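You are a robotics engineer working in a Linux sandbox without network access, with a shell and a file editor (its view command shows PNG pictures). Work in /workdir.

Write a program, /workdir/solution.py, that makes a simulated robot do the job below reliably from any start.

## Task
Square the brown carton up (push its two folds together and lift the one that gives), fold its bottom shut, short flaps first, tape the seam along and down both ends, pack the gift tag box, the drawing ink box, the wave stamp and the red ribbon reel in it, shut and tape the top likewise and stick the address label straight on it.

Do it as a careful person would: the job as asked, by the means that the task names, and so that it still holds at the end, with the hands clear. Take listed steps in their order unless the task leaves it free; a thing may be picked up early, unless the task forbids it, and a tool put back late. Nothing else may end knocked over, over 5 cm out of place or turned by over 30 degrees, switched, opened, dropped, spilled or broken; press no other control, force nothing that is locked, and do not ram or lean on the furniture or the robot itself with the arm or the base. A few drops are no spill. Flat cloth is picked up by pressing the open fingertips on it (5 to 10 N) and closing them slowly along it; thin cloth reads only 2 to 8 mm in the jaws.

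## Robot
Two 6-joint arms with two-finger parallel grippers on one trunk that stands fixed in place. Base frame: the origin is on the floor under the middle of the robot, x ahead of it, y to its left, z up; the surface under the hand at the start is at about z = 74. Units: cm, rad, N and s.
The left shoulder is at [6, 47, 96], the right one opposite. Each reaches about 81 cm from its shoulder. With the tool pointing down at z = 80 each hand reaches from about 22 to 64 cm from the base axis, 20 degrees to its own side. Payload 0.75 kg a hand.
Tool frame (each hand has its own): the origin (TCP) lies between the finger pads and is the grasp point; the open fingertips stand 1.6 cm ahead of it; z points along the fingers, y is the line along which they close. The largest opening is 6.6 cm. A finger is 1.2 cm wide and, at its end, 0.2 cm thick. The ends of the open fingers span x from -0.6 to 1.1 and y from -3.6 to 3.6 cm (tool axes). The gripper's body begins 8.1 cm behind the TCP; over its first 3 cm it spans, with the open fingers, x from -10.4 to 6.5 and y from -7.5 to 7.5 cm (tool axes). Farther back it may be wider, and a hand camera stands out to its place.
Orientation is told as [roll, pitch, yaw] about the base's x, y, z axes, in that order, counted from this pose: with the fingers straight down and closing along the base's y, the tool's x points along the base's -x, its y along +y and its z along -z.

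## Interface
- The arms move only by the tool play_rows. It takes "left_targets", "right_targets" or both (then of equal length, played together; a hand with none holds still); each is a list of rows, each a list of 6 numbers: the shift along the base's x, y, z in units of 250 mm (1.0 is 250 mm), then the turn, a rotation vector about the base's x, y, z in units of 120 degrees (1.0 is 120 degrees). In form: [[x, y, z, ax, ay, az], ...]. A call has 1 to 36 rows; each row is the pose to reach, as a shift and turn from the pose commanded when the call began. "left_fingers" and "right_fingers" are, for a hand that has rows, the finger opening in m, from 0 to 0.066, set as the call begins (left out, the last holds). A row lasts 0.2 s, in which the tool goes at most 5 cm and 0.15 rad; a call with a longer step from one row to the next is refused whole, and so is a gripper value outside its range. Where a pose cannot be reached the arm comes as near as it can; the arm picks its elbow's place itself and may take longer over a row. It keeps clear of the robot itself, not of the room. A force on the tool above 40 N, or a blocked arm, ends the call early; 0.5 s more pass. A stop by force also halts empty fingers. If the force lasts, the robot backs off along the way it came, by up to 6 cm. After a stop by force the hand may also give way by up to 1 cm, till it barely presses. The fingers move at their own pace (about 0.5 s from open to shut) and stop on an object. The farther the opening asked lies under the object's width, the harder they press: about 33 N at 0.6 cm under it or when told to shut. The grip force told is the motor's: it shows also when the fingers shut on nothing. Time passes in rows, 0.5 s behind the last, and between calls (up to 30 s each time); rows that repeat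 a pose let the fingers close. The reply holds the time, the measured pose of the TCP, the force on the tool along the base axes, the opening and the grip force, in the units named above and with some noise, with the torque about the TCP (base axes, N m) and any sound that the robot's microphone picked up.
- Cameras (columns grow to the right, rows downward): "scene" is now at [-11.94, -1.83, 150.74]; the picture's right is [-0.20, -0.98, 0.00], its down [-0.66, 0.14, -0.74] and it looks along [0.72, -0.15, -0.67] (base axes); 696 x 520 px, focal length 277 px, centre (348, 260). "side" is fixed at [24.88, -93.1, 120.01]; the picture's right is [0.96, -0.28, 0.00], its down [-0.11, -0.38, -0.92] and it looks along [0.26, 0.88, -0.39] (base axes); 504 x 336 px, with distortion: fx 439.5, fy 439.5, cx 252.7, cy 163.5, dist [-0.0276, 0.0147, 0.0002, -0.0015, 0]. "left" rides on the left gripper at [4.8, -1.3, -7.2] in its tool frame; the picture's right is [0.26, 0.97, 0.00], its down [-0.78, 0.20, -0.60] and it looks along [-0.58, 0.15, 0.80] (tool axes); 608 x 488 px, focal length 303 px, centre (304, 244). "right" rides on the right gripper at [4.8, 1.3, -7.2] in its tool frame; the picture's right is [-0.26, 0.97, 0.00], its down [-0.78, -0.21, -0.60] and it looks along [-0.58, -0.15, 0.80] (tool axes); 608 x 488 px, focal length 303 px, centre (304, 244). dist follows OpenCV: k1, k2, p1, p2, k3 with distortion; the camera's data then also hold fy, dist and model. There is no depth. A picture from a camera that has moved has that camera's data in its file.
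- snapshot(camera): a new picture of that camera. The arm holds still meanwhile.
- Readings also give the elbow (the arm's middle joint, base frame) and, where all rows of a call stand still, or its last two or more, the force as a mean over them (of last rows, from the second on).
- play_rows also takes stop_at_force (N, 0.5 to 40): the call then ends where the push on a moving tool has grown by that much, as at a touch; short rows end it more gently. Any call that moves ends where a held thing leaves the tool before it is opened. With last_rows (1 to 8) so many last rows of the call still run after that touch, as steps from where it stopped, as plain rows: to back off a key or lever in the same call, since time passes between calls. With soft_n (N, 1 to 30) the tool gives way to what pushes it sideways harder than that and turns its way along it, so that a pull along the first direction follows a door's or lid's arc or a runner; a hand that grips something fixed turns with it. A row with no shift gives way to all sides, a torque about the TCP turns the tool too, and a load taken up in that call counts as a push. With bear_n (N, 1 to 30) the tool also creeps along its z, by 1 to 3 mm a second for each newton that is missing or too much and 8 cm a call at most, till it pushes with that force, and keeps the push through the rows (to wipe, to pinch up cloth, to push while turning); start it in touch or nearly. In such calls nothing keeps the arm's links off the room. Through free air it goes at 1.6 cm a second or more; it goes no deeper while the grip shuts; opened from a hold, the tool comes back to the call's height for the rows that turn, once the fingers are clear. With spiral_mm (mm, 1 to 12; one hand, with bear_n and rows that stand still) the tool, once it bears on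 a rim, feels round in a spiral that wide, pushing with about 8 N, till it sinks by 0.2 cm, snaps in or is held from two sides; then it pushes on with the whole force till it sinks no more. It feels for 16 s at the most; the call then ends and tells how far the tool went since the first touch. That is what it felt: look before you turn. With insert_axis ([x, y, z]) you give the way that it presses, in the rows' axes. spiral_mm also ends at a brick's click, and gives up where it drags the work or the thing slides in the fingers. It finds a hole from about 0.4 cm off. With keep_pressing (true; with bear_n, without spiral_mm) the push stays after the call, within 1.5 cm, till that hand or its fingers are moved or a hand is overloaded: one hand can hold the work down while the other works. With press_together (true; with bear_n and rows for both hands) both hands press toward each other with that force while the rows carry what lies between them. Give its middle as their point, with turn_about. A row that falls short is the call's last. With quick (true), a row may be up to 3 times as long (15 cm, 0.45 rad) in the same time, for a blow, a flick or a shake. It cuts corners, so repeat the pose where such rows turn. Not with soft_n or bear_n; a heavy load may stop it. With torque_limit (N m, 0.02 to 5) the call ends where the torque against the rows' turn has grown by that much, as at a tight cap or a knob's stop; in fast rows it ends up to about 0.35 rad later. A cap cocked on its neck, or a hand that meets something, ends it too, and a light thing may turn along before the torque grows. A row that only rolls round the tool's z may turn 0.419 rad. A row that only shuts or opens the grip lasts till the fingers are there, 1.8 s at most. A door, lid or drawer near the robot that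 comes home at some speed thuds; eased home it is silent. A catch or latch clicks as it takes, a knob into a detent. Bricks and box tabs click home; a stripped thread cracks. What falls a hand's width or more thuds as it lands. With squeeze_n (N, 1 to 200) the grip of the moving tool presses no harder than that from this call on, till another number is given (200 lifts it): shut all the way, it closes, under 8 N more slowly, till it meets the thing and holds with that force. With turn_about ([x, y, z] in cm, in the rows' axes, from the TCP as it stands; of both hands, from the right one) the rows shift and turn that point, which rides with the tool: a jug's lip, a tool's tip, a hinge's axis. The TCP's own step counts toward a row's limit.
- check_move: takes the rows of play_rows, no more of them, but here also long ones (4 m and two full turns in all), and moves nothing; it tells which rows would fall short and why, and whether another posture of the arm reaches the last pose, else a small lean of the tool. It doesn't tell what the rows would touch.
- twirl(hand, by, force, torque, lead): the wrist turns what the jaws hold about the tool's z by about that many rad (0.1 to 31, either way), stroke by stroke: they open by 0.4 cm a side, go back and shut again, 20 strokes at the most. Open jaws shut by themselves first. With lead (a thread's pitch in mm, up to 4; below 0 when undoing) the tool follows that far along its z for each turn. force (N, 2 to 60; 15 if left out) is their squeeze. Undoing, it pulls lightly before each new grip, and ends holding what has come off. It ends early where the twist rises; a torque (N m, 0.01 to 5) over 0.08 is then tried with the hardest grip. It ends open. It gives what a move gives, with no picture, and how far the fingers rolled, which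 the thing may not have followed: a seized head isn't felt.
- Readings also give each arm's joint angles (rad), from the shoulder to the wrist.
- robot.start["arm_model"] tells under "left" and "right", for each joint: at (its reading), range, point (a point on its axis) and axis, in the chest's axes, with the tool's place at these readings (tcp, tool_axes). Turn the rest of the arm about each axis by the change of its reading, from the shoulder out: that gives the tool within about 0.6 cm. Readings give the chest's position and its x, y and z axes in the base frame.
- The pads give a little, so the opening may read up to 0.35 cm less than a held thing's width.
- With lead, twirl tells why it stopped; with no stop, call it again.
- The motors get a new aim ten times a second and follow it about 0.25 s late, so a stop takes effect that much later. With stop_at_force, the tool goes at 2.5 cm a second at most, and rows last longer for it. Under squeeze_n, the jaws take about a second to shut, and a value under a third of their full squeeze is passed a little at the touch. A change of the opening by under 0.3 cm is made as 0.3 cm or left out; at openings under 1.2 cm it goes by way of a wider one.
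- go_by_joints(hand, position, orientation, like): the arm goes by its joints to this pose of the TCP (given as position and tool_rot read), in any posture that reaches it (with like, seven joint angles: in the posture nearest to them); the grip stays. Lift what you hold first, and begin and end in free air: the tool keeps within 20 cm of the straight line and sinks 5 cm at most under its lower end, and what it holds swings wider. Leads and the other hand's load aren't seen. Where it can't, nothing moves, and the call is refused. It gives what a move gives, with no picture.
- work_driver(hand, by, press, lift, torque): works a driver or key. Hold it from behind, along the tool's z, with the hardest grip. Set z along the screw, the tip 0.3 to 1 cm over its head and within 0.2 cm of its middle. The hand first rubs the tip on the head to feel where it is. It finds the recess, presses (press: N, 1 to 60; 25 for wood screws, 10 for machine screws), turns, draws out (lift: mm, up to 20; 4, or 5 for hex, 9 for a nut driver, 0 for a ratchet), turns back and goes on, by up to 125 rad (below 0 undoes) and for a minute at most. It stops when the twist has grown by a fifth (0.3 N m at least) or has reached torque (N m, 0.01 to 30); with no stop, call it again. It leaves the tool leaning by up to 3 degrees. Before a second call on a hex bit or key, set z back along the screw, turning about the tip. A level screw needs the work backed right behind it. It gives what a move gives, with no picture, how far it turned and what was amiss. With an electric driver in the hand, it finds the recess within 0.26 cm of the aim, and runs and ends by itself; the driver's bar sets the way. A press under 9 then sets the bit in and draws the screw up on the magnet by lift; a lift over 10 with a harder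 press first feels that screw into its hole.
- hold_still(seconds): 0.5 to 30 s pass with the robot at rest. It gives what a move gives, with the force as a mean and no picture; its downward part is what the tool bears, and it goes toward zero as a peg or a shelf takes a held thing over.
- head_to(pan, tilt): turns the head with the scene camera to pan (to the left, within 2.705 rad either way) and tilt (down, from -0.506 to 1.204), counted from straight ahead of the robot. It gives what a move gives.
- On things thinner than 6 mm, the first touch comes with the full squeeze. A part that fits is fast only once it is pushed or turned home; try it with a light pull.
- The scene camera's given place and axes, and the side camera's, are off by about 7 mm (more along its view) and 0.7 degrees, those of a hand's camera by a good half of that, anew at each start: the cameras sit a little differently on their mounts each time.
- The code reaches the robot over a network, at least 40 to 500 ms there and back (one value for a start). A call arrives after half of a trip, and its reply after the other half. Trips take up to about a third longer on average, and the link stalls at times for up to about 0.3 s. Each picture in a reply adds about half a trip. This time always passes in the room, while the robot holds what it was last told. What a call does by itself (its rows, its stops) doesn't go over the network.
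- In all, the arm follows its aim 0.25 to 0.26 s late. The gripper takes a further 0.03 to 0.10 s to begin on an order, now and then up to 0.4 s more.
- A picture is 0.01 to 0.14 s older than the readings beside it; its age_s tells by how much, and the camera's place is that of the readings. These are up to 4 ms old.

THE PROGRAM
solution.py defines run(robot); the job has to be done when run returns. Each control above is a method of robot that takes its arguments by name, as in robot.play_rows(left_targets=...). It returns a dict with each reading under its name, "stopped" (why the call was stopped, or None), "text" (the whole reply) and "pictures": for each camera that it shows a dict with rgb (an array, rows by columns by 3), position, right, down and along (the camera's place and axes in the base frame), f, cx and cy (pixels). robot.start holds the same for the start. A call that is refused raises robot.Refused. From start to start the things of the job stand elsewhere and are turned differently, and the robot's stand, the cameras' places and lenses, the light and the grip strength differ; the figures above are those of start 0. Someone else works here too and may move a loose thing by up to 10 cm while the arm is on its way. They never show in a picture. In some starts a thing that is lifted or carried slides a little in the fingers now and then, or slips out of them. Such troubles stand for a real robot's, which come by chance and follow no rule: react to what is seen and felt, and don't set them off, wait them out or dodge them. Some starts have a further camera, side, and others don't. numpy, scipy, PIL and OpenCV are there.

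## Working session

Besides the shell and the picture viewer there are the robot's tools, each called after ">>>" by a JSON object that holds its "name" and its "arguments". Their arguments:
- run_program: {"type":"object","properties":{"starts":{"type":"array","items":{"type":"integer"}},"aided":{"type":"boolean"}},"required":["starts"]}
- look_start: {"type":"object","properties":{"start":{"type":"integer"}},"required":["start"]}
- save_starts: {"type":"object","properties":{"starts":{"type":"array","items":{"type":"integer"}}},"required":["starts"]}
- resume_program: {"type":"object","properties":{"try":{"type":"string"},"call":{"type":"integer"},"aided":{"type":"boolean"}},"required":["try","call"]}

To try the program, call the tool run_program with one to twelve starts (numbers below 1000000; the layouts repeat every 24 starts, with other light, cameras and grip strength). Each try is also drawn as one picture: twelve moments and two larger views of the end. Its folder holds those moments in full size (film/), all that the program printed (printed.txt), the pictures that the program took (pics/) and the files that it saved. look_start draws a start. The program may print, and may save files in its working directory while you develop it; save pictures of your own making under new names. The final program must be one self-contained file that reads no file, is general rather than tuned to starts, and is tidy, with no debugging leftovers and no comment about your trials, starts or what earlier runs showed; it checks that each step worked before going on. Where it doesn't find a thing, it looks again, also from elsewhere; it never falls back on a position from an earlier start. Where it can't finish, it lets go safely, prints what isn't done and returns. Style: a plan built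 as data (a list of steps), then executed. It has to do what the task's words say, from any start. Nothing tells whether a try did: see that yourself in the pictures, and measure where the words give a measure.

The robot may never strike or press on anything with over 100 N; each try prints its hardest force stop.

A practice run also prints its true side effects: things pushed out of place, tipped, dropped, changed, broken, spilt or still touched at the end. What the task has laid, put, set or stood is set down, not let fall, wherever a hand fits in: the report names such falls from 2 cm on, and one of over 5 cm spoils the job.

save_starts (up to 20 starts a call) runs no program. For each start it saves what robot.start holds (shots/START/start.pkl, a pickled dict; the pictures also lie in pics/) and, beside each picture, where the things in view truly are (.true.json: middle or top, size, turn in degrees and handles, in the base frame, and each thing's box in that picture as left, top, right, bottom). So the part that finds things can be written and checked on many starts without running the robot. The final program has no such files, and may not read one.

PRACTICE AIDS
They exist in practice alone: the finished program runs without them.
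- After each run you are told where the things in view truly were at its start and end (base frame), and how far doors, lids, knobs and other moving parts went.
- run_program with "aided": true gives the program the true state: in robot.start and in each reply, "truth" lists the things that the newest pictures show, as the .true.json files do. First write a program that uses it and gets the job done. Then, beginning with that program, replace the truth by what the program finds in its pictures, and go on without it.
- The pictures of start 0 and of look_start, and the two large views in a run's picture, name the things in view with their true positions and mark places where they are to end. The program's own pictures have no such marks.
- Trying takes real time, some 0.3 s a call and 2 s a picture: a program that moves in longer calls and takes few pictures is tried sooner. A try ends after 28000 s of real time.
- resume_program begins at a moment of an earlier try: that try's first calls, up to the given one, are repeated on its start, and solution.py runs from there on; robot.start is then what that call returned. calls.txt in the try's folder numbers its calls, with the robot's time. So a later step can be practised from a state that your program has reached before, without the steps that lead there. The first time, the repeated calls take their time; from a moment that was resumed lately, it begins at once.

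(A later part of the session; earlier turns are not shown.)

```bash
cd /workdir; cat src/b_arms.py
```

```text
# ---------------------------------------------------------------- the arms

HANDS = ('left', 'right')
OTHER = {'left': 'right', 'right': 'left'}
UPPER_ARM, FOREARM, WRIST, ELBOW_BEND = 30.594, 30.0, 20.0, 0.1974
LOW_STOPS = vec(-3.054, -1.815, 0.62, -3.054, -1.832, -3.054)
HIGH_STOPS = vec(3.054, 1.2217, 3.106, 3.054, 2.199, 3.054)
TRAILING = vec(1.5, 10, 7, 3, 3, 4) / 1000
STIFFNESS = vec(86, 270, 225, 35, 75, 20) * 100
WIDEST, REACH = 6.6, 59.3
HAND_HULL = np.vstack([cuboid((0,), (-3.6, 3.6), (TIP,)), cuboid((-2.2, 2.2), (-8, 8), (-6.5, -9.5)),
                       cuboid((6.5,), (-3, 3), (-7, -9)), cuboid((-10.4,), (-2.5, 2.5), (-10, -13.5)),
                       cuboid((-3, 3), (-3, 3), (-WRIST,))])


class Slipped(Trouble):
    """What the fingers held has left them."""


class Arm:
    """One arm's kinematics, its latest readings and what it has been told.

    A pose is (TCP, tool axes).  misread: what has to be added to the joints' readings; offset: how far the hand has been
    seen off besides; load: the corners of what is held; bearing: where pushes act; the last two in the tool's axes.
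    """

    def __init__(self, name):
        self.name, self.sense = name, -1.0 if name == 'left' else 1.0
        self.shoulder = vec(6, -47 * self.sense, 96)
        self.pose = self.goal = self.sent = self.joints = self.aimed = self.force = self.width = self.squeeze = None
        self.trim = self.push = self.offset = self.bearing = NONE
        self.lag = self.misread = np.zeros(6)
        self.load = None

    def read(self, reply):
        self.joints = np.delete(vec(*reply[f'{self.name}_joint angles']), 2) + self.misread
        self.pose = self.chain(self.joints)[0]
        self.force = vec(*reply[f'{self.name}_contact_force'])
        self.width, self.squeeze = reply[f'{self.name}_gripper_width'], reply[f'{self.name}_grasp_force']

    def room(self, joints):
        """The least distance from the joints' stops."""
        return float(np.minimum(joints - self.misread - LOW_STOPS, HIGH_STOPS - joints + self.misread).min())

    def as_read(self, joints):
        """The pose that the robot takes these true joint angles for."""
        return self.chain(joints - self.misread)[0]

    def rest(self):
        """Take the measured pose for the commanded one."""
        self.goal, self.sent, self.aimed = self.pose, self.as_read(self.joints), self.joints
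        self.trim = self.push = NONE

    def seen_off(self, by):
        """The hand has been seen so far from where it was thought to be; this holds till it travels elsewhere."""
        self.offset, self.shoulder = self.offset + by, self.shoulder + by
        self.pose, self.goal, self.sent = (shifted(pose, by) for pose in (self.pose, self.goal, self.sent))

    def catch_up(self, free):
        """Trim the command by what the hand is off its goal along these base axes."""
        trim = self.trim + 0.8 * np.clip(self.goal[0] - self.pose[0], -1.5, 1.5) * free
        self.trim = trim * 3 / max(3, norm(trim))

    def chain(self, joints):
        """The pose, the elbow, the wrist and the axes of the six joints."""
        waist = rot_z(self.sense * joints[0])
        elbow = self.shoulder + waist @ rot_y(joints[1] + ELBOW_BEND)[:, 2] * UPPER_ARM
        forearm = waist @ rot_y(joints[1] + joints[2])
        wrist = elbow + forearm[:, 2] * FOREARM
        rolled = forearm @ rot_z(self.sense * joints[3])
        axes = rolled @ rot_y(joints[4]) @ rot_z(self.sense * joints[5])
        pins = [self.sense * UP, waist[:, 1], waist[:, 1], self.sense * forearm[:, 2], rolled[:, 1], self.sense * axes[:, 2]]
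        return (wrist + axes[:, 2] * WRIST, axes), elbow, wrist, np.array(pins)

    def postures(self, pose):
        """Both sets of joint angles that give a pose, whatever the joints' stops."""
        x, y, z = pose[0] - pose[1][:, 2] * WRIST - self.shoulder
        span = math.sqrt(x * x + y * y + z * z)
        if not 5 < span < UPPER_ARM + FOREARM - 0.01:
            return []
        waist, slope = math.atan2(y, x), math.atan2(math.hypot(x, y), z)
        upper = slope - math.acos((UPPER_ARM ** 2 + span ** 2 - FOREARM ** 2) / (2 * UPPER_ARM * span)) - ELBOW_BEND
        fore = slope + math.acos((FOREARM ** 2 + span ** 2 - UPPER_ARM ** 2) / (2 * FOREARM * span))
        m = (rot_z(waist) @ rot_y(fore)).T @ pose[1]
        bend = math.acos(min(1.0, max(-1.0, m[2, 2])))
        return [vec(self.sense * waist, upper, fore - upper, self.sense * math.atan2(k * m[1, 2], k * m[0, 2]),
                    k * bend, self.sense * math.atan2(k * m[2, 1], -k * m[2, 0])) for k in (1, -1)]

    def nearest(self, pose, joints):
        return min(self.postures(pose), key=lambda q: abs(q - joints)[3:5].sum(), default=None)

    def room_along(self, joints, path):
        """The least distance from the joints' stops and from a straight wrist along a path; below 0 if it is not possible."""
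        room, last = self.room(joints), path[0]
        for pose in path[1:]:
            distance, angle = gap(last, pose)
            for part in between(last, pose, math.ceil(max(distance / 4, angle / 0.15, 1))):
                following = self.nearest(part, joints)
                if following is None or abs(following - joints).max() > 0.9:
                    return -1.0
                joints, room = following, min(room, self.room(following), abs(following[4]) - 0.1)
            last = pose
        return room

    def posture_for(self, path):
        """The room along a path and the joint angles to begin it with."""
        options = [(self.room_along(q, path), q) for q in self.postures(path[0])]
        return max(options, key=lambda o: min(o[0], 0.25) + 0.1 * (o[1][4] > 0) * (o[0] > 0.05), default=(-1.0, None))

    def within_reach(self, pose):
        """The pose, drawn in if it is a little too far off."""
        out = pose[0] - pose[1][:, 2] * WRIST - self.shoulder
        return shifted(pose, -unit(out) * np.clip(norm(out) - REACH, 0, 3))

    def commands(self, path, push):
        """What to command so that the soft joints follow a path and press with a force: (pose, joints' state) a row."""
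        lag, last, rows = self.lag, self.aimed, []
        for i, pose in enumerate(path):
            joints = self.nearest(self.within_reach(shifted(pose, self.trim)), last)
            if joints is None or self.room(joints) < min(-0.1, self.room(last) - 1e-6) or abs(joints - last).max() > 0.7:
                raise Trouble(f'the {self.name} arm cannot follow its path at {np.round(pose[0])}')
            lag, last = np.clip(lag + (joints - last) / 0.012, -1, 1), joints
            (tcp, axes), elbow, wrist, pins = self.chain(joints)
            levers = np.cross(pins, tcp - np.array([self.shoulder, self.shoulder, elbow, wrist, wrist, wrist]))
            yielding = (levers + np.cross(pins, axes @ self.bearing)) / STIFFNESS[:, None]
            upper, fore, hand = np.diff([self.shoulder, elbow, wrist, tcp], axis=0) @ np.cross(pins[1], UP) / (30, 30, 20)
            sag = vec(0, 12 * upper + 11 * fore + 3 * hand, 6 * fore + 3 * hand, -0.55 * levers[3, 2], -0.25 * levers[4, 2], 0) / 1000
            force = self.push + (push - self.push) * min(1, (i + 1) / min(len(path), 4))
            told = np.clip(joints + TRAILING * lag - sag + yielding @ force, LOW_STOPS + self.misread - 0.01, HIGH_STOPS + self.misread + 0.01)
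            rows.append((self.as_read(told), (lag, joints)))
        return rows

    def lowest(self, pose=None):
        """The height of the lowest point of hand and load."""
        tcp, axes = pose or self.pose
        return tcp[2] + (np.vstack([HAND_HULL, HAND_HULL if self.load is None else self.load]) @ axes[2]).min()

    def raised(self, pose, floor):
        """The pose lifted till hand and load clear a height, and drawn in if the arm is too short for that."""
        tcp = pose[0] + UP * max(0.0, floor - self.lowest(pose))
        out = tcp - pose[1][:, 2] * WRIST - self.shoulder
        if tcp[2] > pose[0][2] and norm(out) > 58:
            tcp = tcp - unit(at_height(out, 0)) * (norm(out[:2]) - math.sqrt(58 ** 2 - out[2] ** 2))
        return tcp, pose[1]

    def sweep(self, first, last, floor):
        """A path that is straight in the joints but keeps above a height."""
        for count in range(2, 120):
            path = [self.chain(first + (last - first) * i / count)[0] for i in range(count + 1)]
            steps = np.array([gap(a, b) for a, b in zip(path, path[1:])]).max(0)
            if steps[0] < 4.4 and steps[1] < 0.135 and abs(last - first).max() / count < 0.2:
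                break
        return [self.raised(pose, floor) for pose in path[1:]]


class Motion:
    """Moves the two arms along paths."""

    def __init__(self, robot):
        self.robot = robot
        self.left, self.right = Arm('left'), Arm('right')
        self.arms = {'left': self.left, 'right': self.right}
        self.heard = []
        self.read(robot.start)
        for arm in self.arms.values():
            arm.rest()

    def read(self, reply):
        for arm in self.arms.values():
            arm.read(reply)
        self.heard += str(reply.get('heard') or '').replace(',', ' ').split()

    def play(self, paths, fingers=None, push=None, **options):
        """Play one path for each named hand, a pose a row."""
        count = max(map(len, paths.values()))
        paths = {hand: path + path[-1:] * (count - len(path)) for hand, path in paths.items()}
        push = {hand: (push or {}).get(hand, self.arms[hand].push) for hand in paths}
        options.update({f'{hand}_fingers': min(width, WIDEST) / 100 for hand, width in (fingers or {}).items()})
        for _ in range(8):
            paths = self._play_till_stop(paths, push, options)
            if not paths:
                return
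        raise Trouble('the arm stops again and again')

    def _play_till_stop(self, paths, push, options):
        """Returns what is left of the paths after a harmless stop."""
        arms = [self.arms[hand] for hand in paths]
        rows, last = [], [arm.sent for arm in arms]
        for i, row in enumerate(zip(*(arm.commands(paths[arm.name], push[arm.name]) for arm in arms))):
            steps = np.array([gap(a, b[0]) for a, b in zip(last, row)]).max(0)
            parts = math.ceil(max(steps[0] / 4.9, steps[1] / 0.147, 1))
            rows += [(i, poses, [state for _, state in row]) for poses in zip(*(between(a, b[0], parts) for a, b in zip(last, row)))]
            last = rows[-1][1]
        for first in range(0, len(rows), 36):
            chunk = rows[first:first + 36]
            targets = {f'{arm.name}_targets': [[*((poses[k][0] - arm.sent[0]) / 25).tolist(),
                                                *(log_rot(poses[k][1] @ arm.sent[1].T) * 1.5 / math.pi).tolist()]
                                               for _, poses, _ in chunk] for k, arm in enumerate(arms)}
            reply = self.robot.play_rows(**targets, **options)
            self.read(reply)
            short = [key for key in reply if 'out of reach' in key]
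            if reply['stopped'] or short:
                for arm in arms:
                    arm.rest()
                why = reply['stopped'] or short[0]
                if 'left the tool' not in why:
                    raise Trouble(why)
                if any(arm.load is not None and (len(arms) == 1 or f'{arm.name} hand' in why) for arm in arms):
                    raise Slipped(why)
                row = int((re.findall(r'row (\d+)', why) or [1])[0])
                return {hand: path[chunk[min(row, len(chunk)) - 1][0]:] for hand, path in paths.items()}
            for arm, pose, state in zip(arms, *chunk[-1][1:]):
                arm.goal, arm.sent, arm.push = paths[arm.name][chunk[-1][0]], pose, push[arm.name]
                arm.lag, arm.aimed = state
        return None

    def move(self, ways, speed=15.0, spin=0.6, hold=0, **options):
        """Go straight through a pose or a list of poses with each named hand, both in step."""
        ways = {hand: way if isinstance(way, list) else [way] for hand, way in ways.items()}
        paths = {hand: [self.arms[hand].goal] for hand in ways}
        for k in range(max(map(len, ways.values()))):
            ends = {hand: way[min(k, len(way) - 1)] for hand, way in ways.items()}
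            distance, angle = np.array([gap(paths[hand][-1], ends[hand]) for hand in ways]).max(0)
            count = math.ceil(max(distance / speed * 5, angle / spin * 5, 1) - 1e-6)
            for hand in ways:
                paths[hand] += between(paths[hand][-1], ends[hand], count)
        self.play({hand: path[1:] + path[-1:] * hold for hand, path in paths.items()}, **options)

    def shift(self, hand, by, **options):
        self.move({hand: shifted(self.arms[hand].goal, by)}, **options)

    def stay(self, hands, rows=3, **options):
        self.play({hand: [self.arms[hand].goal] * rows for hand in hands}, **options)

    def grip(self, hand, width, rows=4, **options):
        self.stay([hand], rows, fingers={hand: width}, **options)

    def settle(self, *hands, within=0.25, free=(1, 1, 1)):
        """Trim the command till the hands read where they are meant to be, along the base axes in which they are free."""
        for _ in range(3):
            off = [arm for arm in map(self.arms.get, hands) if norm((arm.goal[0] - arm.pose[0]) * free) > within]
            if not off:
                return
            for arm in off:
                arm.catch_up(free)
            self.stay([arm.name for arm in off], 2)

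    def descend(self, hand, pose):
        """Go down to a pose step by step; False, and up again, if something is in the way."""
        arm = self.arms[hand]
        first = arm.goal
        for count, stage in enumerate(between(first, pose, math.ceil(gap(first, pose)[0]))):
            step, before = arm.goal[0][2] - stage[0][2], arm.pose[0][2]
            self.move({hand: stage}, speed=6)
            behind = arm.pose[0][2] - stage[0][2]
            if count == 0:
                arm.trim = arm.trim - UP * np.clip(behind - 0.15, 0, 0.6)
            elif before - arm.pose[0][2] < 0.4 * step and behind > 0.85:
                self.move({hand: first})
                return False
        return True

    def lower(self, hand, pose):
        """Go down to a pose in small steps, but no farther than the hand follows."""
        arm = self.arms[hand]
        for stage in between(arm.goal, pose, math.ceil(gap(arm.goal, pose)[0] / 0.6)):
            before = arm.pose[0][2]
            self.move({hand: stage}, speed=3, hold=1)
            if before - arm.pose[0][2] < 0.2 and arm.pose[0][2] - stage[0][2] > 0.4:
                return False
        return True

    def feel(self, poses):
        """Lower each hand from above its pose in small steps till it sinks no more; returns how far above the pose it is then."""
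        depth = dict.fromkeys(poses, -0.9)
        self.move({hand: shifted(pose, UP * 0.9) for hand, pose in poses.items()}, speed=4, hold=1)
        sinking = list(poses)
        while sinking:
            before = {hand: self.arms[hand].pose[0][2] for hand in sinking}
            for hand in sinking:
                depth[hand] += 0.45
            self.move({hand: shifted(poses[hand], -UP * depth[hand]) for hand in sinking}, speed=2.5, hold=1)
            sinking = [hand for hand in sinking if before[hand] - self.arms[hand].pose[0][2] > 0.15
                       or self.arms[hand].pose[0][2] - self.arms[hand].goal[0][2] < 0.1]
            if max(depth.values()) > 2.6:
                raise Trouble('nothing is felt under the fingers')
        log('felt', *[f'{h} {depth[h]:.1f} {self.arms[h].pose[0][2] - poses[h][0][2]:.2f}' for h in poses])
        return {hand: self.arms[hand].pose[0][2] - pose[0][2] for hand, pose in poses.items()}

    def press(self, poses, force):
        """Feel for what lies under each hand at its pose and press on it."""
        heights = self.feel(poses)
        for hand, height in heights.items():
            self.arms[hand].seen_off(-UP * height)
        self.move(poses, speed=3, hold=1, push=dict.fromkeys(poses, -UP * force))
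        return heights

    def by_joints(self, arm, pose, like):
        joints = arm.nearest(pose, like)
        if joints is None:
            raise Trouble(f'the {arm.name} hand cannot reach {np.round(pose[0])}')
        sent = arm.as_read(joints)
        reply = self.robot.go_by_joints(hand=arm.name, position=(sent[0] - arm.offset).tolist(), orientation=roll_pitch_yaw(sent[1] @ TOOL_DOWN),
                                        like=np.insert(joints - arm.misread, 2, 0).tolist())
        self.read(reply)
        arm.rest()
        if reply['stopped']:
            raise Trouble(reply['stopped'])
        arm.goal, arm.sent, arm.aimed = pose, sent, arm.nearest(pose, arm.joints)

    def take_stock(self):
        """Make sure of what both arms are told, by a small move to a stated pose."""
        for arm in self.arms.values():
            self.by_joints(arm, arm.raised(arm.pose, arm.lowest() + 1), arm.joints)

    def lift(self, hands, floor, push=None):
        """Ease off and rise till these hands clear a height."""
        arms = [self.arms[hand] for hand in hands]
        ups = {arm.name: arm.raised(arm.goal, floor) for arm in arms}
        push = {hand: (push or {}).get(hand, NONE) for hand in hands}
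        if any(gap(ups[arm.name], arm.goal)[0] > 0.2 or norm(arm.push - push[arm.name]) > 0 for arm in arms):
            self.move(ups, speed=18, push=push)

    def travel(self, ways, floor, fingers=None, speed=15.0, push=None):
        """Up, across above a height and down to the first pose of each way, in a posture that can go on along that way."""
        ways = {hand: way if isinstance(way, list) else [way] for hand, way in ways.items()}
        self.lift(list(ways), floor, push)
        paths = {}
        for hand, way in ways.items():
            arm = self.arms[hand]
            arm.seen_off(-arm.offset)
            arm.trim, above = NONE, arm.raised(way[0], floor)
            room, joints = arm.posture_for([above] + way)
            if room < -0.05:
                raise Trouble(f'the {hand} hand cannot reach {np.round(way[0][0])}')
            present = arm.nearest(arm.goal, arm.joints)
            if present[4] * joints[4] < 0 or min(abs(present[4]), abs(joints[4])) < 0.12:
                self.lift([hand], floor + 7, push)
                above = arm.raised(above, floor + 7)
                self.by_joints(arm, above, joints)
                paths[hand] = [above]
            else:
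                paths[hand] = arm.sweep(present, joints, floor)
        self.play(paths, fingers, push)
        if any(gap(self.arms[hand].goal, way[0])[0] > 0.05 for hand, way in ways.items()):
            self.move({hand: way[0] for hand, way in ways.items()}, speed)
```

```bash
cd /workdir; cat src/h_tape.py
```

```text
# ---------------------------------------------------------------- taping

ROLLER = vec(23.5, -3.2, 0)
ROLL, TAPE_WIDTH = vec(12.45, 2.7, 0), 4.8
# The roller's way, counted from the middle of the carton's top: (along, up, lean of the gun, push along, push up).
TO_FAR_END = [(15, -3, 4, 0, 0), (14.5, -6, 0, 0, 0)]
UP_FAR_END = [(11.6, -6, 0, -6, 0), (11.6, -4, 3, -6, 0), (11.6, -2, 6, -6, 0)]
OVER_FAR_EDGE = [(11.6, 0, 9, -5, 0), (11.7, 2, 12, 0, 0), (8.8, 2, 17, 0, 0)]
ONTO_TOP = [(8.4, 1.3, 18, 0, -6), (7, 1.3, 21, 0, -9), (5.3, 1.3, 24, 0, -9)]
ALONG_TOP = [(2, 1.3, 30, 0, -9), (-1.5, 1.3, 36, 0, -9), (-5, 1.3, 42, 0, -9), (-7.5, 1.3, 45, 0, -9)]
OVER_NEAR_EDGE = [(-9, 1.3, 47, 0, -9), (-10.3, 1.3, 48, 0, -9), (-12.8, 0.8, 51, 0, 0), (-12.9, -0.5, 53, 0, 0)]
ONTO_NEAR_END = [(-11.6, -0.5, 55, 5.5, 0), (-11.6, -1.6, 57, 5.5, 0), (-11.6, -3, 59, 5.5, 0)]
DOWN_NEAR_END = [(-11.6, -4.4, 61, 5.5, 0), (-11.6, -5.8, 61, 5.5, 0)]
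CUT = [(-11.6, -5.8, 46, 4, 0), (-11.6, -5.8, 36, 4, 0), (-11.8, -5.8, 30, 4, 0), (-12, -5.8, 24, 5, 0)]
# Behind the near end, the scene camera takes the gun to be this much farther to the right than it is.
NEAR_END_PARALLAX = 0.9
TOP_SPOTS = [(along, 0) for along in np.linspace(-9, 8, 10)]


def roller_at(box, along, up):
    return box.top + box.along * along + UP * up


def gun_at(job, along, up, lean, across=0.0):
    """The tool pose that puts the gun's roller there."""
    box = job.box
    x, y = box.along * sind(lean) - UP * cosd(lean), box.along * cosd(lean) + UP * sind(lean)
    axes = np.column_stack([x, y, np.cross(x, y)])
    return roller_at(box, along, up) + box.across * across + axes @ (job.gun_hold[0] - ROLLER), axes @ job.gun_hold[1]


def gun_axes(job):
    return job.right.pose[1] @ job.gun_hold[1].T


def on_gun(job, points):
    """Where points of the held gun are."""
    return job.right.pose[0] + (points - job.gun_hold[0]) @ gun_axes(job).T


def sight_gun(job, shift_spread, bank_spread):
    """See how far the hand is off to the side and how far the gun has turned in it; returns how many of its parts were seen."""
    picture, axes = job.look(), gun_axes(job)
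    view = (picture.eye - on_gun(job, ROLL)) @ axes
    facing = [level(heading_of(view) + turn) for turn in range(-60, 61, 15)]
    parts = [('tape', TAPE_WIDTH, [ROLL + way * 5.3 for way in facing])]
    if abs(view[0]) < 1.8 * abs(view[1]):
        parts += [('tape', TAPE_WIDTH, [ROLLER + way * 1.2 for way in facing]),
                  ('blue', 2.8 + 2.1 * abs(view[2] / view[1]), [vec(x, 0, 0) for x in np.arange(-4.5, 2)])]
    rows = []
    for paint, width, points in parts:
        seen = [(point[0], offset) for point in points
                if (offset := band_offset(picture, paint, on_gun(job, point), axes[:, 2], width)) is not None and abs(offset) < 5 * shift_spread]
        if seen:
            x, offset = np.median(seen, 0)
            rows.append((1, math.radians(x - job.gun_hold[0][0]), offset))
            log('    part', paint, x, len(seen), offset)
    table = np.array(rows + [(0.3 / shift_spread, 0, 0), (0, 0.3 / bank_spread, 0)])
    shift, bank = np.linalg.lstsq(table[:, :2], table[:, 2], rcond=None)[0]
    job.right.seen_off(axes[:, 2] * shift)
    job.gun_hold = job.gun_hold[0], rot_y(math.radians(bank)) @ job.gun_hold[1]
    tg(shift, bank)
    return len(rows)


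def roll_tape(job, stages, feel=False):
    """Lead the roller along its way, in the middle by sight; returns how far off it ends.
    feel: the card is taken to be where the roller comes to bear."""
    box, arm = job.box, job.right
    for along, up, lean, push_along, push_up in stages:
        aside = -NEAR_END_PARALLAX * (along < -11)
        job.move({'right': gun_at(job, along, up, lean, aside)}, speed=3.5, spin=0.3, hold=1,
                 push={'right': box.along * push_along + UP * (push_up + GUN_WEIGHT)})
        log('stage', along, up, lean, 'w', arm.width, len(job.heard))
        sight_gun(job, 0.3, 1.5)
        off = on_gun(job, ROLLER) - roller_at(box, along, up) - box.across * aside
        for way, push in ((box.across, 0), (box.along, push_along), (UP, push_up)):
            if not push:
                arm.trim = arm.trim - way * 0.6 * np.clip(off @ way, -1, 1)
            elif feel:
                arm.seen_off(-way * 0.7 * np.clip(off @ way, -1.2, 1.2))
    return off


def hold_flaps(job):
    """Press both long flaps down with the open left hand."""
    box = job.box
    pose = tip_at(box.top - box.along * 4, aim(box.heading - 28, 45))
    job.travel({'left': [shifted(pose, UP * 7), pose]}, job.floor, {'left': WIDEST})
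    job.settle('left')
    job.move({'left': shifted(pose, UP * 1.5)}, speed=5, push={'left': -UP * 7})
    job.move({'left': pose}, speed=3, hold=2, push={'left': -UP * 12})
    height = job.left.pose[0][2] - pose[0][2]
    log('held', height, job.left.force); tc('', True)
    if height > 1.6:
        raise Trouble('the flaps do not lie flat')
    job.left.seen_off(-UP * height)
    box.folds[:] = 90
    find_box(job, park=())


def hold_at(job, along, across):
    """Shift the left hand to press elsewhere on the top."""
    box = job.box
    pose = job.left.within_reach(tip_at(box.top + box.along * along + box.across * across, aim(box.heading - 65, 55)))
    job.shift('left', UP * 2.5, speed=8, push={'left': NONE})
    job.move({'left': shifted(pose, UP * 2.5)}, fingers={'left': 0})
    job.settle('left')
    job.press({'left': pose}, 13)


def start_tape(job):
    """Set the tape's end on the far end wall and roll up it; the roll is heard paying out once the tape has stuck."""
    arm = job.right
    for spread in ((1.5, 5), (0.5, 2)):
        job.move({'right': gun_at(job, 15, 2, 12)}, speed=10)
        job.settle('right')
        if sight_gun(job, *spread) < 2:
            raise Trouble('the tape gun is not to be seen in the hand')
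    arm.bearing = (ROLLER - job.gun_hold[0]) @ job.gun_hold[1]
    for _ in range(4):
        roll_tape(job, TO_FAR_END)
        job.heard = []
        roll_tape(job, UP_FAR_END)
        if 'rip' in job.heard:
            return
        arm.seen_off(job.box.along * 1.3)
    raise Trouble('the tape does not stick')


def cross_far_edge(job):
    """Lift the roller onto the top; higher, if it stays behind the edge."""
    for _ in range(3):
        if roll_tape(job, OVER_FAR_EDGE) @ job.box.along < 1.5:
            return
        job.right.trim = NONE
        job.right.seen_off(-UP)
    raise Trouble('the roller does not come over the edge')


def cross_near_edge(job):
    """Set the roller on the near end just below the top; higher, if the roll is not heard paying out."""
    roll_tape(job, OVER_NEAR_EDGE)
    job.heard = []
    for _ in range(3):
        roll_tape(job, ONTO_NEAR_END, feel=True)
        if 'rip' in job.heard:
            return
        job.right.seen_off(-UP * 0.9)


def cut_tape(job):
    """Lean the gun's blade into the tape till it is heard to part."""
    job.heard = []
    roll_tape(job, CUT[:-1])
    if 'snap' not in job.heard:
        roll_tape(job, CUT[-1:])
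    job.move({'right': gun_at(job, -16.5, -5, 36, -NEAR_END_PARALLAX)}, speed=5, push={'right': UP * GUN_WEIGHT})
    job.right.bearing = NONE
    job.shift('right', UP * 12, speed=10)


def place_for_taping(job):
    find_box(job)
    if is_placed(job, -9, -29, 4.5):
        return
    if job.right.load is not None:
        park_gun(job)
    if see_long_flap(job, 1) < 65:
        bring_box(job, -9, -29, 1)
    else:
        slide_box(job, -9, -29)


def tape_seam(job):
    place_for_taping(job)
    take_gun(job)
    stages = TO_FAR_END + UP_FAR_END + OVER_FAR_EDGE + ONTO_TOP + ALONG_TOP + OVER_NEAR_EDGE + ONTO_NEAR_END + DOWN_NEAR_END + CUT
    job.travel({'right': [gun_at(job, 15, 0, 10, -16), gun_at(job, 15, 2, 12)] + [gun_at(job, *stage[:3]) for stage in stages]},
               LOW_FLOOR, push={'right': UP * GUN_WEIGHT})
    hold_flaps(job)
    start_tape(job)
    cross_far_edge(job)
    roll_tape(job, ONTO_TOP, feel=True)
    hold_at(job, 0, 5.2)
    roll_tape(job, ALONG_TOP, feel=True)
    hold_at(job, 1.7, 1.2)
    job.stay(['left'], 2, push={'left': -job.box.along * 3 - UP * 14})
    cross_near_edge(job)
    roll_tape(job, DOWN_NEAR_END, feel=True)
    cut_tape(job)
    job.stay(['left'], 2, push={'left': NONE})
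    job.shift('left', UP * 3, speed=8)
    job.park('left')


def bare_spots(picture, box, spots):
    """Those spots (along, up) of the carton's middle line that are not yellower than the card to both sides."""
    offsets = np.add.outer((-5, 0, 5), np.linspace(-0.7, 0.7, 5))[..., None] * box.across
    blues = [sample(picture.hue[..., 1], picture.project(roller_at(box, *spot) + offsets)).mean(1) for spot in spots]
    log('blues', *[round(100 * (middle - min(left, right))) for left, middle, right in blues])
    return [spot for spot, (left, middle, right) in zip(spots, blues) if middle > min(left, right) - 0.12]


def check_tape(job, put_away):
    """The tape has to lie along the seam and reach down the near end; if it does not, tape once more."""
    for depth in (5.0, 3.2, 3.2):
        box, picture = find_box(job), job.look()
        near_end = [(-LENGTH / 2 - BOARD, -depth + above) for above in (0, 0.7, 1.5)]
        if len(bare_spots(picture, box, TOP_SPOTS)) <= 1 and len(bare_spots(picture, box, near_end)) <= 1:
            return
        tape_seam(job)
        put_away(job)
    raise Trouble('the tape did not cover the seam')


# ---------------------------------------------------------------- turning the carton over

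PIVOT = 3.4


def by_sides(pivot, heading, turn=0, clear=0.0):
    """Both hands at the carton's long walls, the right one turned so far about the line between them."""
    leftward, half = level(heading + 90), WIDTH / 2 + BOARD + clear
    askew = np.interp(heading, (-29, -8), (1, 0))
    return {'right': tip_at(pivot - leftward * half, aim(heading + 90, 90, 180 - turn) @ rot_y(math.radians(-17 * cosd(turn)))),
            'left': tip_at(pivot + leftward * half, aim(heading - 81 + 24 * askew, 72 - 16 * askew))}


def squeeze(heading, force):
    return {'right': level(heading + 90) * force, 'left': -level(heading + 90) * force}


def take_sides(job, pivot, turn, onward, width, force):
    heading = job.box.heading
    job.travel(each_hand([by_sides(pivot + UP * 5, heading, turn, 5), by_sides(pivot, heading, turn)] + onward), job.floor, {'left': 0, 'right': width})
    job.move(by_sides(pivot, heading, turn, 3), speed=8)
    job.settle(*HANDS)
    job.move(by_sides(pivot, heading, turn, 0.3), speed=4)
    job.move(by_sides(pivot, heading, turn), hold=4, push=squeeze(heading, force))
    arms('squeezed')


def leave_sides(job, pivot, turn):
    job.move(by_sides(pivot, job.box.heading, turn, 1), hold=2, push=dict.fromkeys(HANDS, NONE))
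    job.move(by_sides(pivot + UP * 3, job.box.heading, turn, 5), speed=8)


def slide_box(job, y, heading):
    """Slide the carton between both hands."""
    for force, slack in ((4, 2.5), (7, 2.5), (9, 3.5), (9, 4.5), (12, 4.5), (12, 4.5)):
        box = find_box(job)
        shift, turn = at_height(work_spot(job, y) - box.middle, 0), heading - box.heading
        if norm(shift) < slack and abs(turn) < 7:
            return
        pivot, roll = (box.middle - UP * 2, 0) if box.on_flaps else (box.top - UP * 1.5, 180)
        stages = [(pivot + shift * share, box.heading + turn * share, roll) for share in (1 / 3, 2 / 3, 1)]
        take_sides(job, pivot, roll, [by_sides(*stage) for stage in stages], WIDEST, force)
        for stage in stages:
            job.move(by_sides(*stage), speed=6, push=squeeze(stage[1], force))
        arms('slid'); tc('', True)
        box.middle, box.heading = box.middle + shift, heading
        leave_sides(job, pivot + shift, roll)
    raise Trouble('the carton does not come into place')


def rise_of(job, height):
    """How much higher the carton hangs than it stood, up to about this height."""
    picture, box = job.look(), job.box

    def shape(values):
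        return [(paints, part + UP * values[3]) for paints, part in box_shape(box.middle[2])(vec(*values[:3], box.skew, *box.folds))]

    fits = [refine(picture, shape, vec(*box.middle[:2], box.heading, rise), (1, 1, 4, 3)) for rise in np.linspace(0, height, 4)]
    log('risen', *[(round(fit.values[3], 1), round(fit.edges * 100), round(fit.fill * 100)) for fit in fits]); tc()
    return max(fits, key=lambda fit: fit.edges * fit.fill).values[3]


def lift_box(job, height):
    """Take the carton between both hands, near its open end, and lift it; returns the point between the hands."""
    for force in (11, 14, 17):
        slide_box(job, -15, -3)
        box = job.box
        pivot = box.middle - UP * PIVOT
        high = at_height(work_spot(job, -15), pivot[2] + height)
        carry = [by_sides(pivot + UP * height, box.heading)] + [by_sides(high, box.heading, turn) for turn in range(0, 181, 15)]
        take_sides(job, pivot, 0, carry + [by_sides(at_height(high, ON_BOTTOM + PIVOT), box.heading, 180)], 4, force)
        job.move(carry[0], speed=6)
        if rise_of(job, height) > height / 2:
            job.move(carry[1], speed=6)
            return high
        job.move(by_sides(pivot, box.heading), speed=5)
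        leave_sides(job, pivot, 0)
    raise Trouble('the carton slips between the hands')


def turn_over(job):
    """Turn the carton between both hands onto its taped bottom; its weight helps."""
    if job.box.on_flaps:
        high, heading, skew = lift_box(job, 7.3), job.box.heading, job.box.skew
        low = at_height(high, ON_BOTTOM + PIVOT)
        job.move(each_hand([by_sides(high, heading, turn) for turn in range(15, 181, 15)] + [by_sides(low + UP * 3, heading, 180)]), speed=7)
        tc('low', True)
        job.move(by_sides(low - UP * 0.3, heading, 180), speed=4, hold=1)
        job.box, job.floor = Box(at_height(low, ON_BOTTOM), heading, -skew), ON_BOTTOM + 15
        leave_sides(job, low, 180)
    box = find_box(job)
    bottom_up = Box(at_height(box.middle, ON_FLAPS), box.heading, -box.skew, np.full(4, 90.0))
    if len(bare_spots(job.look(), bottom_up, TOP_SPOTS)) < len(TOP_SPOTS) / 3:
        job.box = bottom_up
        raise Trouble('the carton has not turned over')


# ---------------------------------------------------------------- packing

def spread_flaps(job):
    """Bend the long flaps outward, out of the hand's way."""
    for _ in range(3):
        box = find_box(job)
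        if max(box.folds[:2]) < -15:
            return
        outward = {'left': box.across, 'right': -box.across}

        def hands(out, up):
            return {hand: tip_at(box.middle + outward[hand] * ((WIDTH + BOARD) / 2 + out) + UP * (LONG_HINGE + up),
                                 aim(heading_of(-outward[hand]) + 25 * (hand == 'left'), 40)) for hand in HANDS}

        way = [hands(*stage) for stage in ((-2.7, 5.2), (0, 5.2), (2.5, 4.5), (3.7, 3.6), (4.3, 2.9))]
        job.travel(each_hand([hands(-2.7, 10.5)] + way), job.floor, {'left': 0, 'right': 5})
        job.settle(*HANDS)
        job.move(way[0], speed=6)
        job.move(each_hand(way[1:]), speed=4, hold=4, push={hand: outward[hand] * 3 - UP * 2 for hand in HANDS})
        arms('spread'); tc('', True)
        job.move(hands(1, 11), push=dict.fromkeys(HANDS, NONE))
        box.folds[:2] = -28
    raise Trouble('the long flaps do not stay spread')


def lies_inside(job, goods):
    """Look down into the carton for the paint that tells a thing."""
    box = job.box
    job.travel({'right': (box.top + UP * 12, aim(box.heading + 90, -5))}, job.floor, {'right': WIDEST})
    picture = job.look('right')
    paints = ' '.join(sorted(set(goods.lies[goods.lie][1].split()) - {'card', 'rubber', 'white'}))
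    floor = placed(cuboid(np.arange(-9, 9, 0.5), np.arange(-6, 6, 0.5), (goods.size[2],)), vec(*box.middle[:2], box.heading), TABLE + 2 * BOARD)
    log('inside', goods.name, *[(other.name[:4], round(sample(picture.paint(' '.join(sorted(set(other.lies[other.lie][1].split()) - {'card', 'white'}))), picture.project(floor)[None]).sum() / 4, 1)) for other in job.goods], ti(goods.name))
    return sample(picture.paint(paints), picture.project(floor)[None]).sum() / 4 > 1.5


def pack(job, name, along, across, slant, beyond):
    """Set a thing down in the carton.  slant: how far the hand leans toward the end where the thing goes."""
    goods = next(goods for goods in job.goods if goods.name == name)
    box, arm = find_box(job), job.right
    if goods.place is None and lies_inside(job, goods):
        return
    for _ in range(5):
        if pick(job, 'right', goods, tilts=(22,), beyonds=(beyond,)):
            break
        move_one(job, HANDS, [goods])
    else:
        raise Trouble(f'the right hand cannot get at the {goods.name}')
    axes = about(box.across, -slant) @ aim(heading_of(box.across * across), 22)
    foot = TABLE + 2 * BOARD - (arm.load @ axes[2]).min()

    def pose(share, z):
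        return at_height(box.middle, z) + box.along * along * share + box.across * across, axes

    job.travel({'right': [pose(0.7, box.top[2] + 11), pose(1, foot)]}, job.floor)
    job.settle('right')
    check_unmoved(job)
    job.move({'right': pose(0.7, foot + 5)}, speed=8)
    job.settle('right')
    job.move({'right': pose(1, foot + 3.5)}, speed=5)
    check_hold(job, 'right')
    job.lower('right', pose(1, foot - 0.5))
    arms('in', ['right']); job.look('right'); log('   before', ti(goods.name))
    arm.load, job.held['right'] = None, None
    job.grip('right', min(WIDEST, arm.width + 1.2), 3)
    job.move({'right': [pose(1, arm.goal[0][2] + 2), pose(0.7, arm.goal[0][2] + 5), pose(0.7, box.top[2] + 10)]}, speed=8)
    if not lies_inside(job, goods) and search_goods(job, goods):
        raise Trouble(f'the {goods.name} lies beside the carton')


# ---------------------------------------------------------------- the label

LABEL_ASIDE = 2.4


def shut_shape(values):
    """The taped carton.  Parameters: x, y, heading, height of its top."""
    a, b = LENGTH / 2 + BOARD, WIDTH / 2 + BOARD
    return [('card tape', placed(cuboid((-a, a), (-b, b), (-2 * HALF_HEIGHT, 0)), values, values[3]))]


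def sheet_shape(values):
    """The label in the air.  Parameters: the middle of its near edge, then its heading, slope and bank."""
    axes = Rotation.from_euler('ZYX', values[3:], degrees=True).as_matrix()
    return [('white', values[:3] + cuboid((0, 11.4), (-3.8, 3.8), (0,)) @ axes.T)]


def label_over(box, above, ahead):
    return tip_at(box.top + box.across * LABEL_ASIDE + box.along * (ahead - 4.6) + UP * above, aim(box.heading, 70, -90))


def is_on_feeder(job, picture):
    sheet = placed(cuboid(np.arange(-5, 5.1, 0.5), np.arange(-3, 3.1, 0.5), (0,)), job.label, LABEL_HEIGHT)
    log('white', sample(picture.paint('white'), picture.project(sheet)[None]).mean() * 100, ti('address label'))
    return sample(picture.paint('white'), picture.project(sheet)[None]).mean() > 0.25


def take_label(job):
    """Pinch the label's free edge and peel it off the feeder."""
    arm = job.left
    seen = find_label(job.look(), job.label, 12)
    job.label = job.label if seen is None else seen
    edge, heading = at_height(job.label, LABEL_HEIGHT) - level(job.label[2]) * 5.7, job.label[2]

    def pose(back, above):
        return edge - level(heading) * (0.4 + back) + UP * (1.1 + above), aim(heading, 70, -90)

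    job.travel({'left': [pose(6, 1.4), pose(0, 0), pose(11, 14), label_over(job.box, 10, 1.5)]}, job.floor, {'left': 3})
    for back, above, slack in ((6, 1.4, 2.5), (3, 0, 1)):
        job.move({'left': pose(back, above)}, speed=6)
        job.settle('left')
        fit = refine(job.look('left'), sheet_shape, vec(*edge, heading, 0, 0), (2, 2, 1, 6, 4, 4), slack=slack, on_dark=True)
        log('label', fit.values - vec(*edge, heading, 0, 0), fit.edges, fit.fill, fit.shown, ti('address label'))
        if not fit.good:
            raise Trouble('the label is not to be seen from the hand')
        edge, heading = fit.values[:3], fit.values[3]
    for back, above in ((0, 0), (0.3, 0.3), (0.6, 0.3)):
        job.move({'left': pose(back, above)}, speed=4)
        job.settle('left', within=0.15)
        job.grip('left', 0, 5, squeeze_n=200)
        arms('pinch', ['left'])
        if arm.width < 0.12:
            break
        job.grip('left', 3)
    else:
        job.move({'left': pose(6, 1.4)}, speed=6)
        raise Trouble('more than the label is in the fingers')
    job.move({'left': [pose(7.4, 5.2), pose(11, 7)]}, speed=4)
    job.move({'left': pose(11, 14)}, speed=6)
    if is_on_feeder(job, job.look('left')):
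        raise Trouble('the label is still on the feeder')


def dab(box, along, across):
    return tip_at(box.top + box.along * along + box.across * across, aim(box.heading + 70, 18))


def lay_label(job):
    """Lower the label, far end first, onto the top as the left camera sees it; the right hand holds it while the left one lets go."""
    box = seen = find_box(job, park=('right',))
    job.move({'left': label_over(box, 10, 1.5)}, speed=10)
    job.settle('left')
    fit = refine(job.look('left'), shut_shape, vec(*box.middle[:2], box.heading, box.top[2]), (1.5, 1.5, 4, 1), slack=2.5)
    if fit.edges > 0.5:
        seen = Box(vec(*fit.values[:2], fit.values[3] - HALF_HEIGHT), fit.values[2])
    log('over', seen.middle - box.middle, seen.heading - box.heading, fit.edges, ti('address label'))
    job.move({'left': label_over(seen, 7.5, 1.5)}, speed=5)
    job.settle('left')
    job.move({'left': [label_over(seen, *stage) for stage in ((6, 1.5), (4.5, 1), (3, 0.5), (1.5, 0.1), (0.7, 0))]}, speed=4, hold=1)
    spot = dab(box, 2, LABEL_ASIDE)
    job.travel({'right': [shifted(spot, UP * 3), spot]}, job.floor + 3, {'right': 0})
    job.settle('right')
    job.press({'right': spot}, 6)
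    job.grip('left', 1.2)
    job.move({'left': [label_over(seen, *stage) for stage in ((1, -2), (1.5, -6), (9, -8))]}, speed=4)
    job.shift('right', UP * 3, speed=6, push={'right': NONE})


def label_on_box(job):
    """How far along and across the top the label lies, and how far it is turned."""
    box = find_box(job)
    place = find_label(job.look(), vec(*box.top[:2], box.heading, box.top[2] + 0.1), 8)
    if place is None:
        raise Trouble('the label is not on the carton')
    off = at_height(place - np.append(box.top, 0), 0)
    log('on box', off @ box.along, off @ box.across, wrap(place[2] - box.heading, 180), ti('address label'))
    return off @ box.along, off @ box.across, wrap(place[2] - box.heading, 180)


def press_label(job):
    along, across, _ = label_on_box(job)
    spots = [dab(job.box, along + x, across + y) for x, y in ((-1.5, 0), (-4.4, 0), (-4.4, 2.4), (0, 2.4), (4.4, 2.4), (4.4, -2.4), (0, -2.4), (-4.4, -2.4))]
    job.travel({'right': [shifted(spots[0], UP * 3)] + spots}, job.floor, {'right': 0})
    job.settle('right')
    job.press({'right': spots[0]}, 6)
    for spot in spots[1:]:
        job.shift('right', UP * 1.8, speed=6, push={'right': NONE})
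        job.move({'right': shifted(spot, UP * 1.8)}, speed=8)
        job.move({'right': spot}, speed=4, hold=2, push={'right': -UP * 6})
    job.shift('right', UP * 3, speed=6, push={'right': NONE})


def check_label(job):
    if abs(label_on_box(job)[2]) > 8:
        raise Trouble('the label does not lie straight')
```

```bash
cd /workdir; cat src/z_plan.py src/e_job.py
```

```text
# ---------------------------------------------------------------- the plan

ATTEMPTS = 4
PLAN = [
    ('find the things and calibrate the arms', calibrate),
    ('move the tape gun aside', park_gun),
    ('move the near goods aside', move_aside, ('right',)),
    ('lay the flat carton out', lay_out_carton),
    ('move the other goods aside', move_aside, HANDS),
    ('square the carton up', square_carton),
    ('stand it on its top flaps', stand_up),
    ('fold the short bottom flaps', fold_short_flaps),
    ('fold the near long bottom flap', fold_long_flap, 1, (1.8, 2.7, 3.2, 3.5)),
    ('fold the far long bottom flap', fold_long_flap, 0, (3.5,) * 4),
    ('tape the bottom', tape_seam),
    ('lay the tape gun aside', park_gun),
    ('check the bottom tape', check_tape, park_gun),
    ('turn the carton over', turn_over),
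    ('spread its long flaps', spread_flaps),
    ('pack the gift tag box', pack, 'gift tag box', 4.7, 2.8, 25, 2),
    ('pack the drawing ink box', pack, 'drawing ink box', 0, -3.7, 0, 0),
    ('pack the wave stamp', pack, 'wave stamp', -4, 2.8, -22, 0),
    ('pack the red ribbon reel', pack, 'red ribbon reel', 0, 3.2, 0, 0),
    ('turn its ends to the hands', turn_round),
    ('fold the short top flaps', fold_short_flaps),
    ('fold the near long top flap', fold_long_flap, 1, (1.8, 2.7, 3.2, 3.5)),
    ('fold the far long top flap', fold_long_flap, 0, (3.5,) * 4),
    ('tape the top', tape_seam),
    ('put the tape gun back', return_gun),
    ('check the top tape', check_tape, return_gun),
    ('slide the carton away from the label feeder', slide_box, -16, -29),
    ('take the address label', take_label),
    ('lay the label on the top', lay_label),
    ('press the label down', press_label),
    ('check the label with the hands clear', check_label),
]


def note_loss(job, hand):
    """What a hand held has slipped out: it is to be looked for."""
    arm = job.arms[hand]
    if job.held[hand]:
        job.held[hand][0].place = None
    else:
        job.gun = vec(*(arm.pose[0] - gun_axes(job) @ job.gun_hold[0])[:2], heading_of(gun_axes(job)[:, 0]))
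    arm.load = job.held[hand] = None


def recover(job):
    """Let go of the carton, bring both hands into free air and set down the goods that they hold."""
    for arm in job.arms.values():
        arm.trim = arm.bearing = NONE
    job.stay(HANDS, 4, push=dict.fromkeys(HANDS, NONE))
    for hand, arm in job.arms.items():
        if arm.load is not None and arm.width < 1.2:
            note_loss(job, hand)
        if arm.load is None and arm.width > 0.1 and arm.squeeze > 4:
            job.grip(hand, arm.width + 1.5)
        if arm.load is None and arm.goal[0][2] < job.floor:
            job.shift(hand, UP * 2 - arm.goal[1][:, 2] * 2, speed=6)
    job.lift(HANDS, job.floor + 2)
    job.take_stock()
    for hand in HANDS:
        if job.held[hand]:
            set_down(job, hand)


def leave_off(job):
    if job.right.load is not None:
        return_gun(job)
    job.park()


def attempt(job, what, act, *arguments):
    try:
        act(job, *arguments)
        return True
    except Exception as trouble:
        print(f'Trouble in "{what}": {trouble}')
        return False


def execute(job, plan):
    for number, step in enumerate(plan):
        for _ in range(ATTEMPTS):
            if attempt(job, *step):
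                break
            any(attempt(job, 'recover', recover) for _ in range(ATTEMPTS))
        else:
            attempt(job, 'leave off', leave_off)
            print('Not done:', '; '.join(what for what, *_ in plan[number:]))
            return
    print('All steps are done.')


def run(robot):
    execute(Job(robot), PLAN)


# ---------------------------------------------------------------- looking

HEAD = dict(pan=-0.3, tilt=0.9)
PARK = {'left': (vec(31, 27, 103), aim(-30, 15)), 'right': (vec(34, -52, 103), aim(0, 15))}
LOW_FLOOR = 83.0


def remounted(view, mount):
    """A camera's (eye, axes), shifted and turned on its mount."""
    return view[0] + view[1] @ mount[:3], view[1] @ exp_rot(np.radians(mount[3:]))


def carried(view, first, last):
    """A camera's (eye, axes) after the hand that bears it has gone from one pose to another."""
    turn = last[1] @ first[1].T
    return last[0] + turn @ (view[0] - first[0]), turn @ view[1]


class Job(Motion):
    """The robot with all that it has found out so far."""

    def __init__(self, robot):
        super().__init__(robot)
        self.table_colours = {}
        self.mounts = dict.fromkeys(('scene', *HANDS), np.zeros(6))
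        self.goods, self.held = [replace(goods) for goods in GOODS], dict.fromkeys(HANDS)
        self.edge = self.label = self.gun = self.gun_home = self.gun_grip = self.gun_hold = self.tube = self.box = None
        self.floor = LOW_FLOOR

    def look(self, camera='scene'):
        picture = Picture(self.robot.snapshot(camera=camera)['pictures'][camera], self.table_colours.get(camera))
        self.table_colours[camera] = picture.table
        picture.eye, picture.axes = remounted((picture.eye, picture.axes), self.mounts[camera])
        if camera in HANDS:
            arm = self.arms[camera]
            picture.eye, picture.axes = carried((picture.eye + arm.offset, picture.axes), arm.as_read(arm.joints), arm.pose)
            finger = np.vstack([cuboid((-0.7, 1.2), (-0.4, 0.6), (2.0,)), cuboid((-2.5, 2.6), (-1.2, 4.5), (-5,))]) + vec(0, arm.width / 2, 0)
            picture.hidden_only_by([arm.pose[0] + (finger * (1, side, 1)) @ arm.pose[1].T for side in (1, -1)])
        if self.edge:
            picture.crop(self.edge)
        return picture

    def park(self, *hands):
        """Take these hands out of the view; one that arrives off its mark is told its pose anew."""
        hands = [hand for hand in hands or HANDS if gap(self.arms[hand].goal, PARK[hand])[0] > 1.5]
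        if hands:
            self.travel({hand: PARK[hand] for hand in hands}, self.floor)
        for arm in map(self.arms.get, hands):
            if arm.load is None and gap(arm.pose, arm.goal)[0] > 0.45:
                self.by_joints(arm, arm.goal, arm.joints)


def front_edge(picture):
    """The x at which the table top begins."""
    xs, ys = np.meshgrid(np.arange(20, 46, 0.25), np.arange(-60, 15, 1.0), indexing='ij')
    top = sample(picture.paint('table'), picture.project(np.dstack([xs, ys, np.full_like(xs, TABLE)]))) > 0.5
    begins = np.array([top[i:i + 8].all(0) & ~top[i - 1] for i in range(4, len(top) - 8)])
    votes = np.convolve(begins.sum(1), np.ones(5), 'same')
    if votes.max() < 8:
        raise Trouble("the table's edge is not to be seen")
    return float(xs[4 + votes.argmax(), 0])


def fit_goods(picture, goods, guess, reach):
    turning = goods.period > 15
    fit = locate(picture, goods.shape, guess, reach, range(0, goods.period, 15), (2, 2, 15 * turning, 0))
    return refine(picture, goods.shape, fit.values, (1, 1, 8 * turning, 0.4), slack=0.7) if picture.eye[2] < 115 else fit


def find_goods(picture, goods, guess, reach):
    fit = fit_goods(picture, goods, guess, reach)
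    return fit.values if fit.good else None


def find_gun(picture, guess, reach):
    fit = locate(picture, gun_shape, np.append(guess, GUN_MIDDLE), reach, range(-45, 46, 5), (2, 2, 6, 0))
    if picture.eye[2] < 115:
        fit = refine(picture, gun_shape, fit.values, (1, 1, 4, 0.5), slack=0.8)
    return fit.values[:3] if fit.good else None


def find_label(picture, guess, reach):
    fit = locate(picture, label_shape, guess, reach, range(-45, 46, 5), (2, 2, 8, 0), on_dark=True)
    return fit.values if fit.good and fit.edges > 0.7 else None


def find_flat_carton(picture):
    fit = locate(picture, tube_shape, vec(48, -14, 0, 2, TABLE), 18, range(-50, 51, 5), (2, 2, 6, 0, 0))
    return fit.values if fit.good else None


def views(job):
    """Pictures of the table from one place after the other."""
    job.park()
    yield job.look()
    for hand, x, y in (('left', 42, 10), ('right', 44, -50), ('right', 52, -20), ('left', 50, 20), ('left', 33, 10), ('right', 42, -78)):
        heading = heading_of(vec(x, y, 0) - job.arms[hand].shoulder)
        job.travel({hand: (vec(x, y, 102), aim(heading, 10))}, job.floor, {hand: WIDEST})
        yield job.look(hand)
        yield job.look()
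        job.park()


def survey(job):
    job.edge = job.tube = job.gun = job.label = None
    for goods in job.goods:
        goods.place = None
    for picture in views(job):
        if job.edge is None:
            job.edge = front_edge(picture)
            picture.crop(job.edge)
        if job.tube is None:
            job.tube = find_flat_carton(picture)
        if job.gun is None:
            job.gun = find_gun(picture, vec(44, -52, 5), 16)
        if job.label is None:
            job.label = find_label(picture, vec(61, 9, 0, LABEL_HEIGHT), 12)
        for goods in job.goods:
            if goods.place is None:
                goods.place = find_goods(picture, goods, vec(48, 0, 0, TABLE), 28)
        if all(found is not None for found in (job.tube, job.gun, job.label, *(goods.place for goods in job.goods))):
            return
    raise Trouble('not all things are to be seen')


# ---------------------------------------------------------------- calibration

# The joints read off in patterns that nearly cancel at the fingertips, and a little each by itself.
MISREADINGS = np.radians([(-1.1, 0, 0, 3.5, 0, 0), (0, 0.4, -0.6, 0, 1.7, 0), (0, 0, 0, 0, 0, 2.2), *np.eye(6)[:3] * 0.35])
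# Where the hands look from: x, y, z, heading, tilt.
LOOKOUTS = {'left': [(38, 8, 99, -35, 0), (38, -3, 95, -60, 20), (46, 6, 94, -90, 32), (30, -2, 95, -20, 20)],
            'right': [(38, -28, 99, 45, -5), (32, -24, 96, 0, 15), (46, -42, 95, 90, 25), (44, -12, 95, 55, 10)]}
# The unknowns: the three cameras' mounts, the two arms' misreadings, then the shift and turn of each thing.
MOUNT, MISREAD, THINGS = {'scene': slice(0, 6), 'left': slice(6, 12), 'right': slice(12, 18)}, {'left': slice(18, 24), 'right': slice(24, 30)}, 30


def sight(picture, camera, parts_of, arm=None):
    """A picture, and parts as it shows them if the unknowns have given values.  arm: the one that has carried the camera there."""
    joints, pose = (arm.joints, arm.pose) if arm else (None, None)
    ahead = [((part - picture.eye) @ picture.axes[:, 2]).min() > 3 for _, part in parts_of(np.zeros(60))]

    def shape(unknowns):
        eye, axes = remounted((picture.eye, picture.axes), unknowns[MOUNT[camera]])
        if arm:
            eye, axes = carried((eye, axes), pose, arm.chain(joints + unknowns[MISREAD[camera]] @ MISREADINGS)[0])
        return [(names, picture.eye + (part - eye) @ axes @ picture.axes.T) for names, part in itertools.compress(parts_of(unknowns), ahead)]
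    return picture, shape


def calibrate(job):
    """Find the things, and from how all cameras see them, how the joints misread and how the cameras sit."""
    job.robot.head_to(**HEAD)
    job.take_stock()
    survey(job)
    things = [(tube_shape, job.tube), (label_shape, job.label)] + [(goods.shape, goods.place) for goods in job.goods]

    def table_top(unknowns):
        return [part for (shape, place), by in zip(things, unknowns[THINGS:].reshape(-1, 3)) for part in shape(np.append(place[:3] + by, place[3:]))]

    job.park()
    sights = [sight(job.look(), 'scene', table_top)]
    for hand, arm in job.arms.items():
        for x, y, z, heading, tilt in LOOKOUTS[hand]:
            job.travel({hand: (vec(x, y, z), aim(heading, tilt))}, LOW_FLOOR + 5, {hand: WIDEST})
            job.stay([hand], 1)
            picture = job.look(hand)
            sights.append(sight(picture, hand, table_top, arm))
        fingers = fingertip_parts(arm.pose, arm.width)
        sights.append(sight(picture, hand, lambda _, parts=fingers: parts))
        job.park()
    spread = np.r_[0.5, 0.5, 1, 0.5, 0.5, 0.5, np.tile((0.3, 0.3, 0.5, 0.3, 0.3, 0.3), 2), np.ones(12), np.tile((3, 3, 5), len(things))]
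    unknowns, shares = adjust(sights, 0 * spread, spread, (8, 6, 5, 4, 3, 2, 1.2, 0.7, 0.4, 0.2))
    for camera in job.mounts:
        job.mounts[camera] = job.mounts[camera] + unknowns[MOUNT[camera]]
    for hand, arm in job.arms.items():
        change = unknowns[MISREAD[hand]] @ MISREADINGS
        arm.misread, arm.joints = arm.misread + change, arm.joints + change
        arm.pose = arm.chain(arm.joints)[0]
    job.take_stock()
    log('calib', *[np.degrees(arm.misread) for arm in job.arms.values()], [round(edges * 100) for edges, _ in shares])
    if np.median([edges for edges, _ in shares]) < 0.6:
        raise Trouble('the pictures do not agree')
    survey(job)
```

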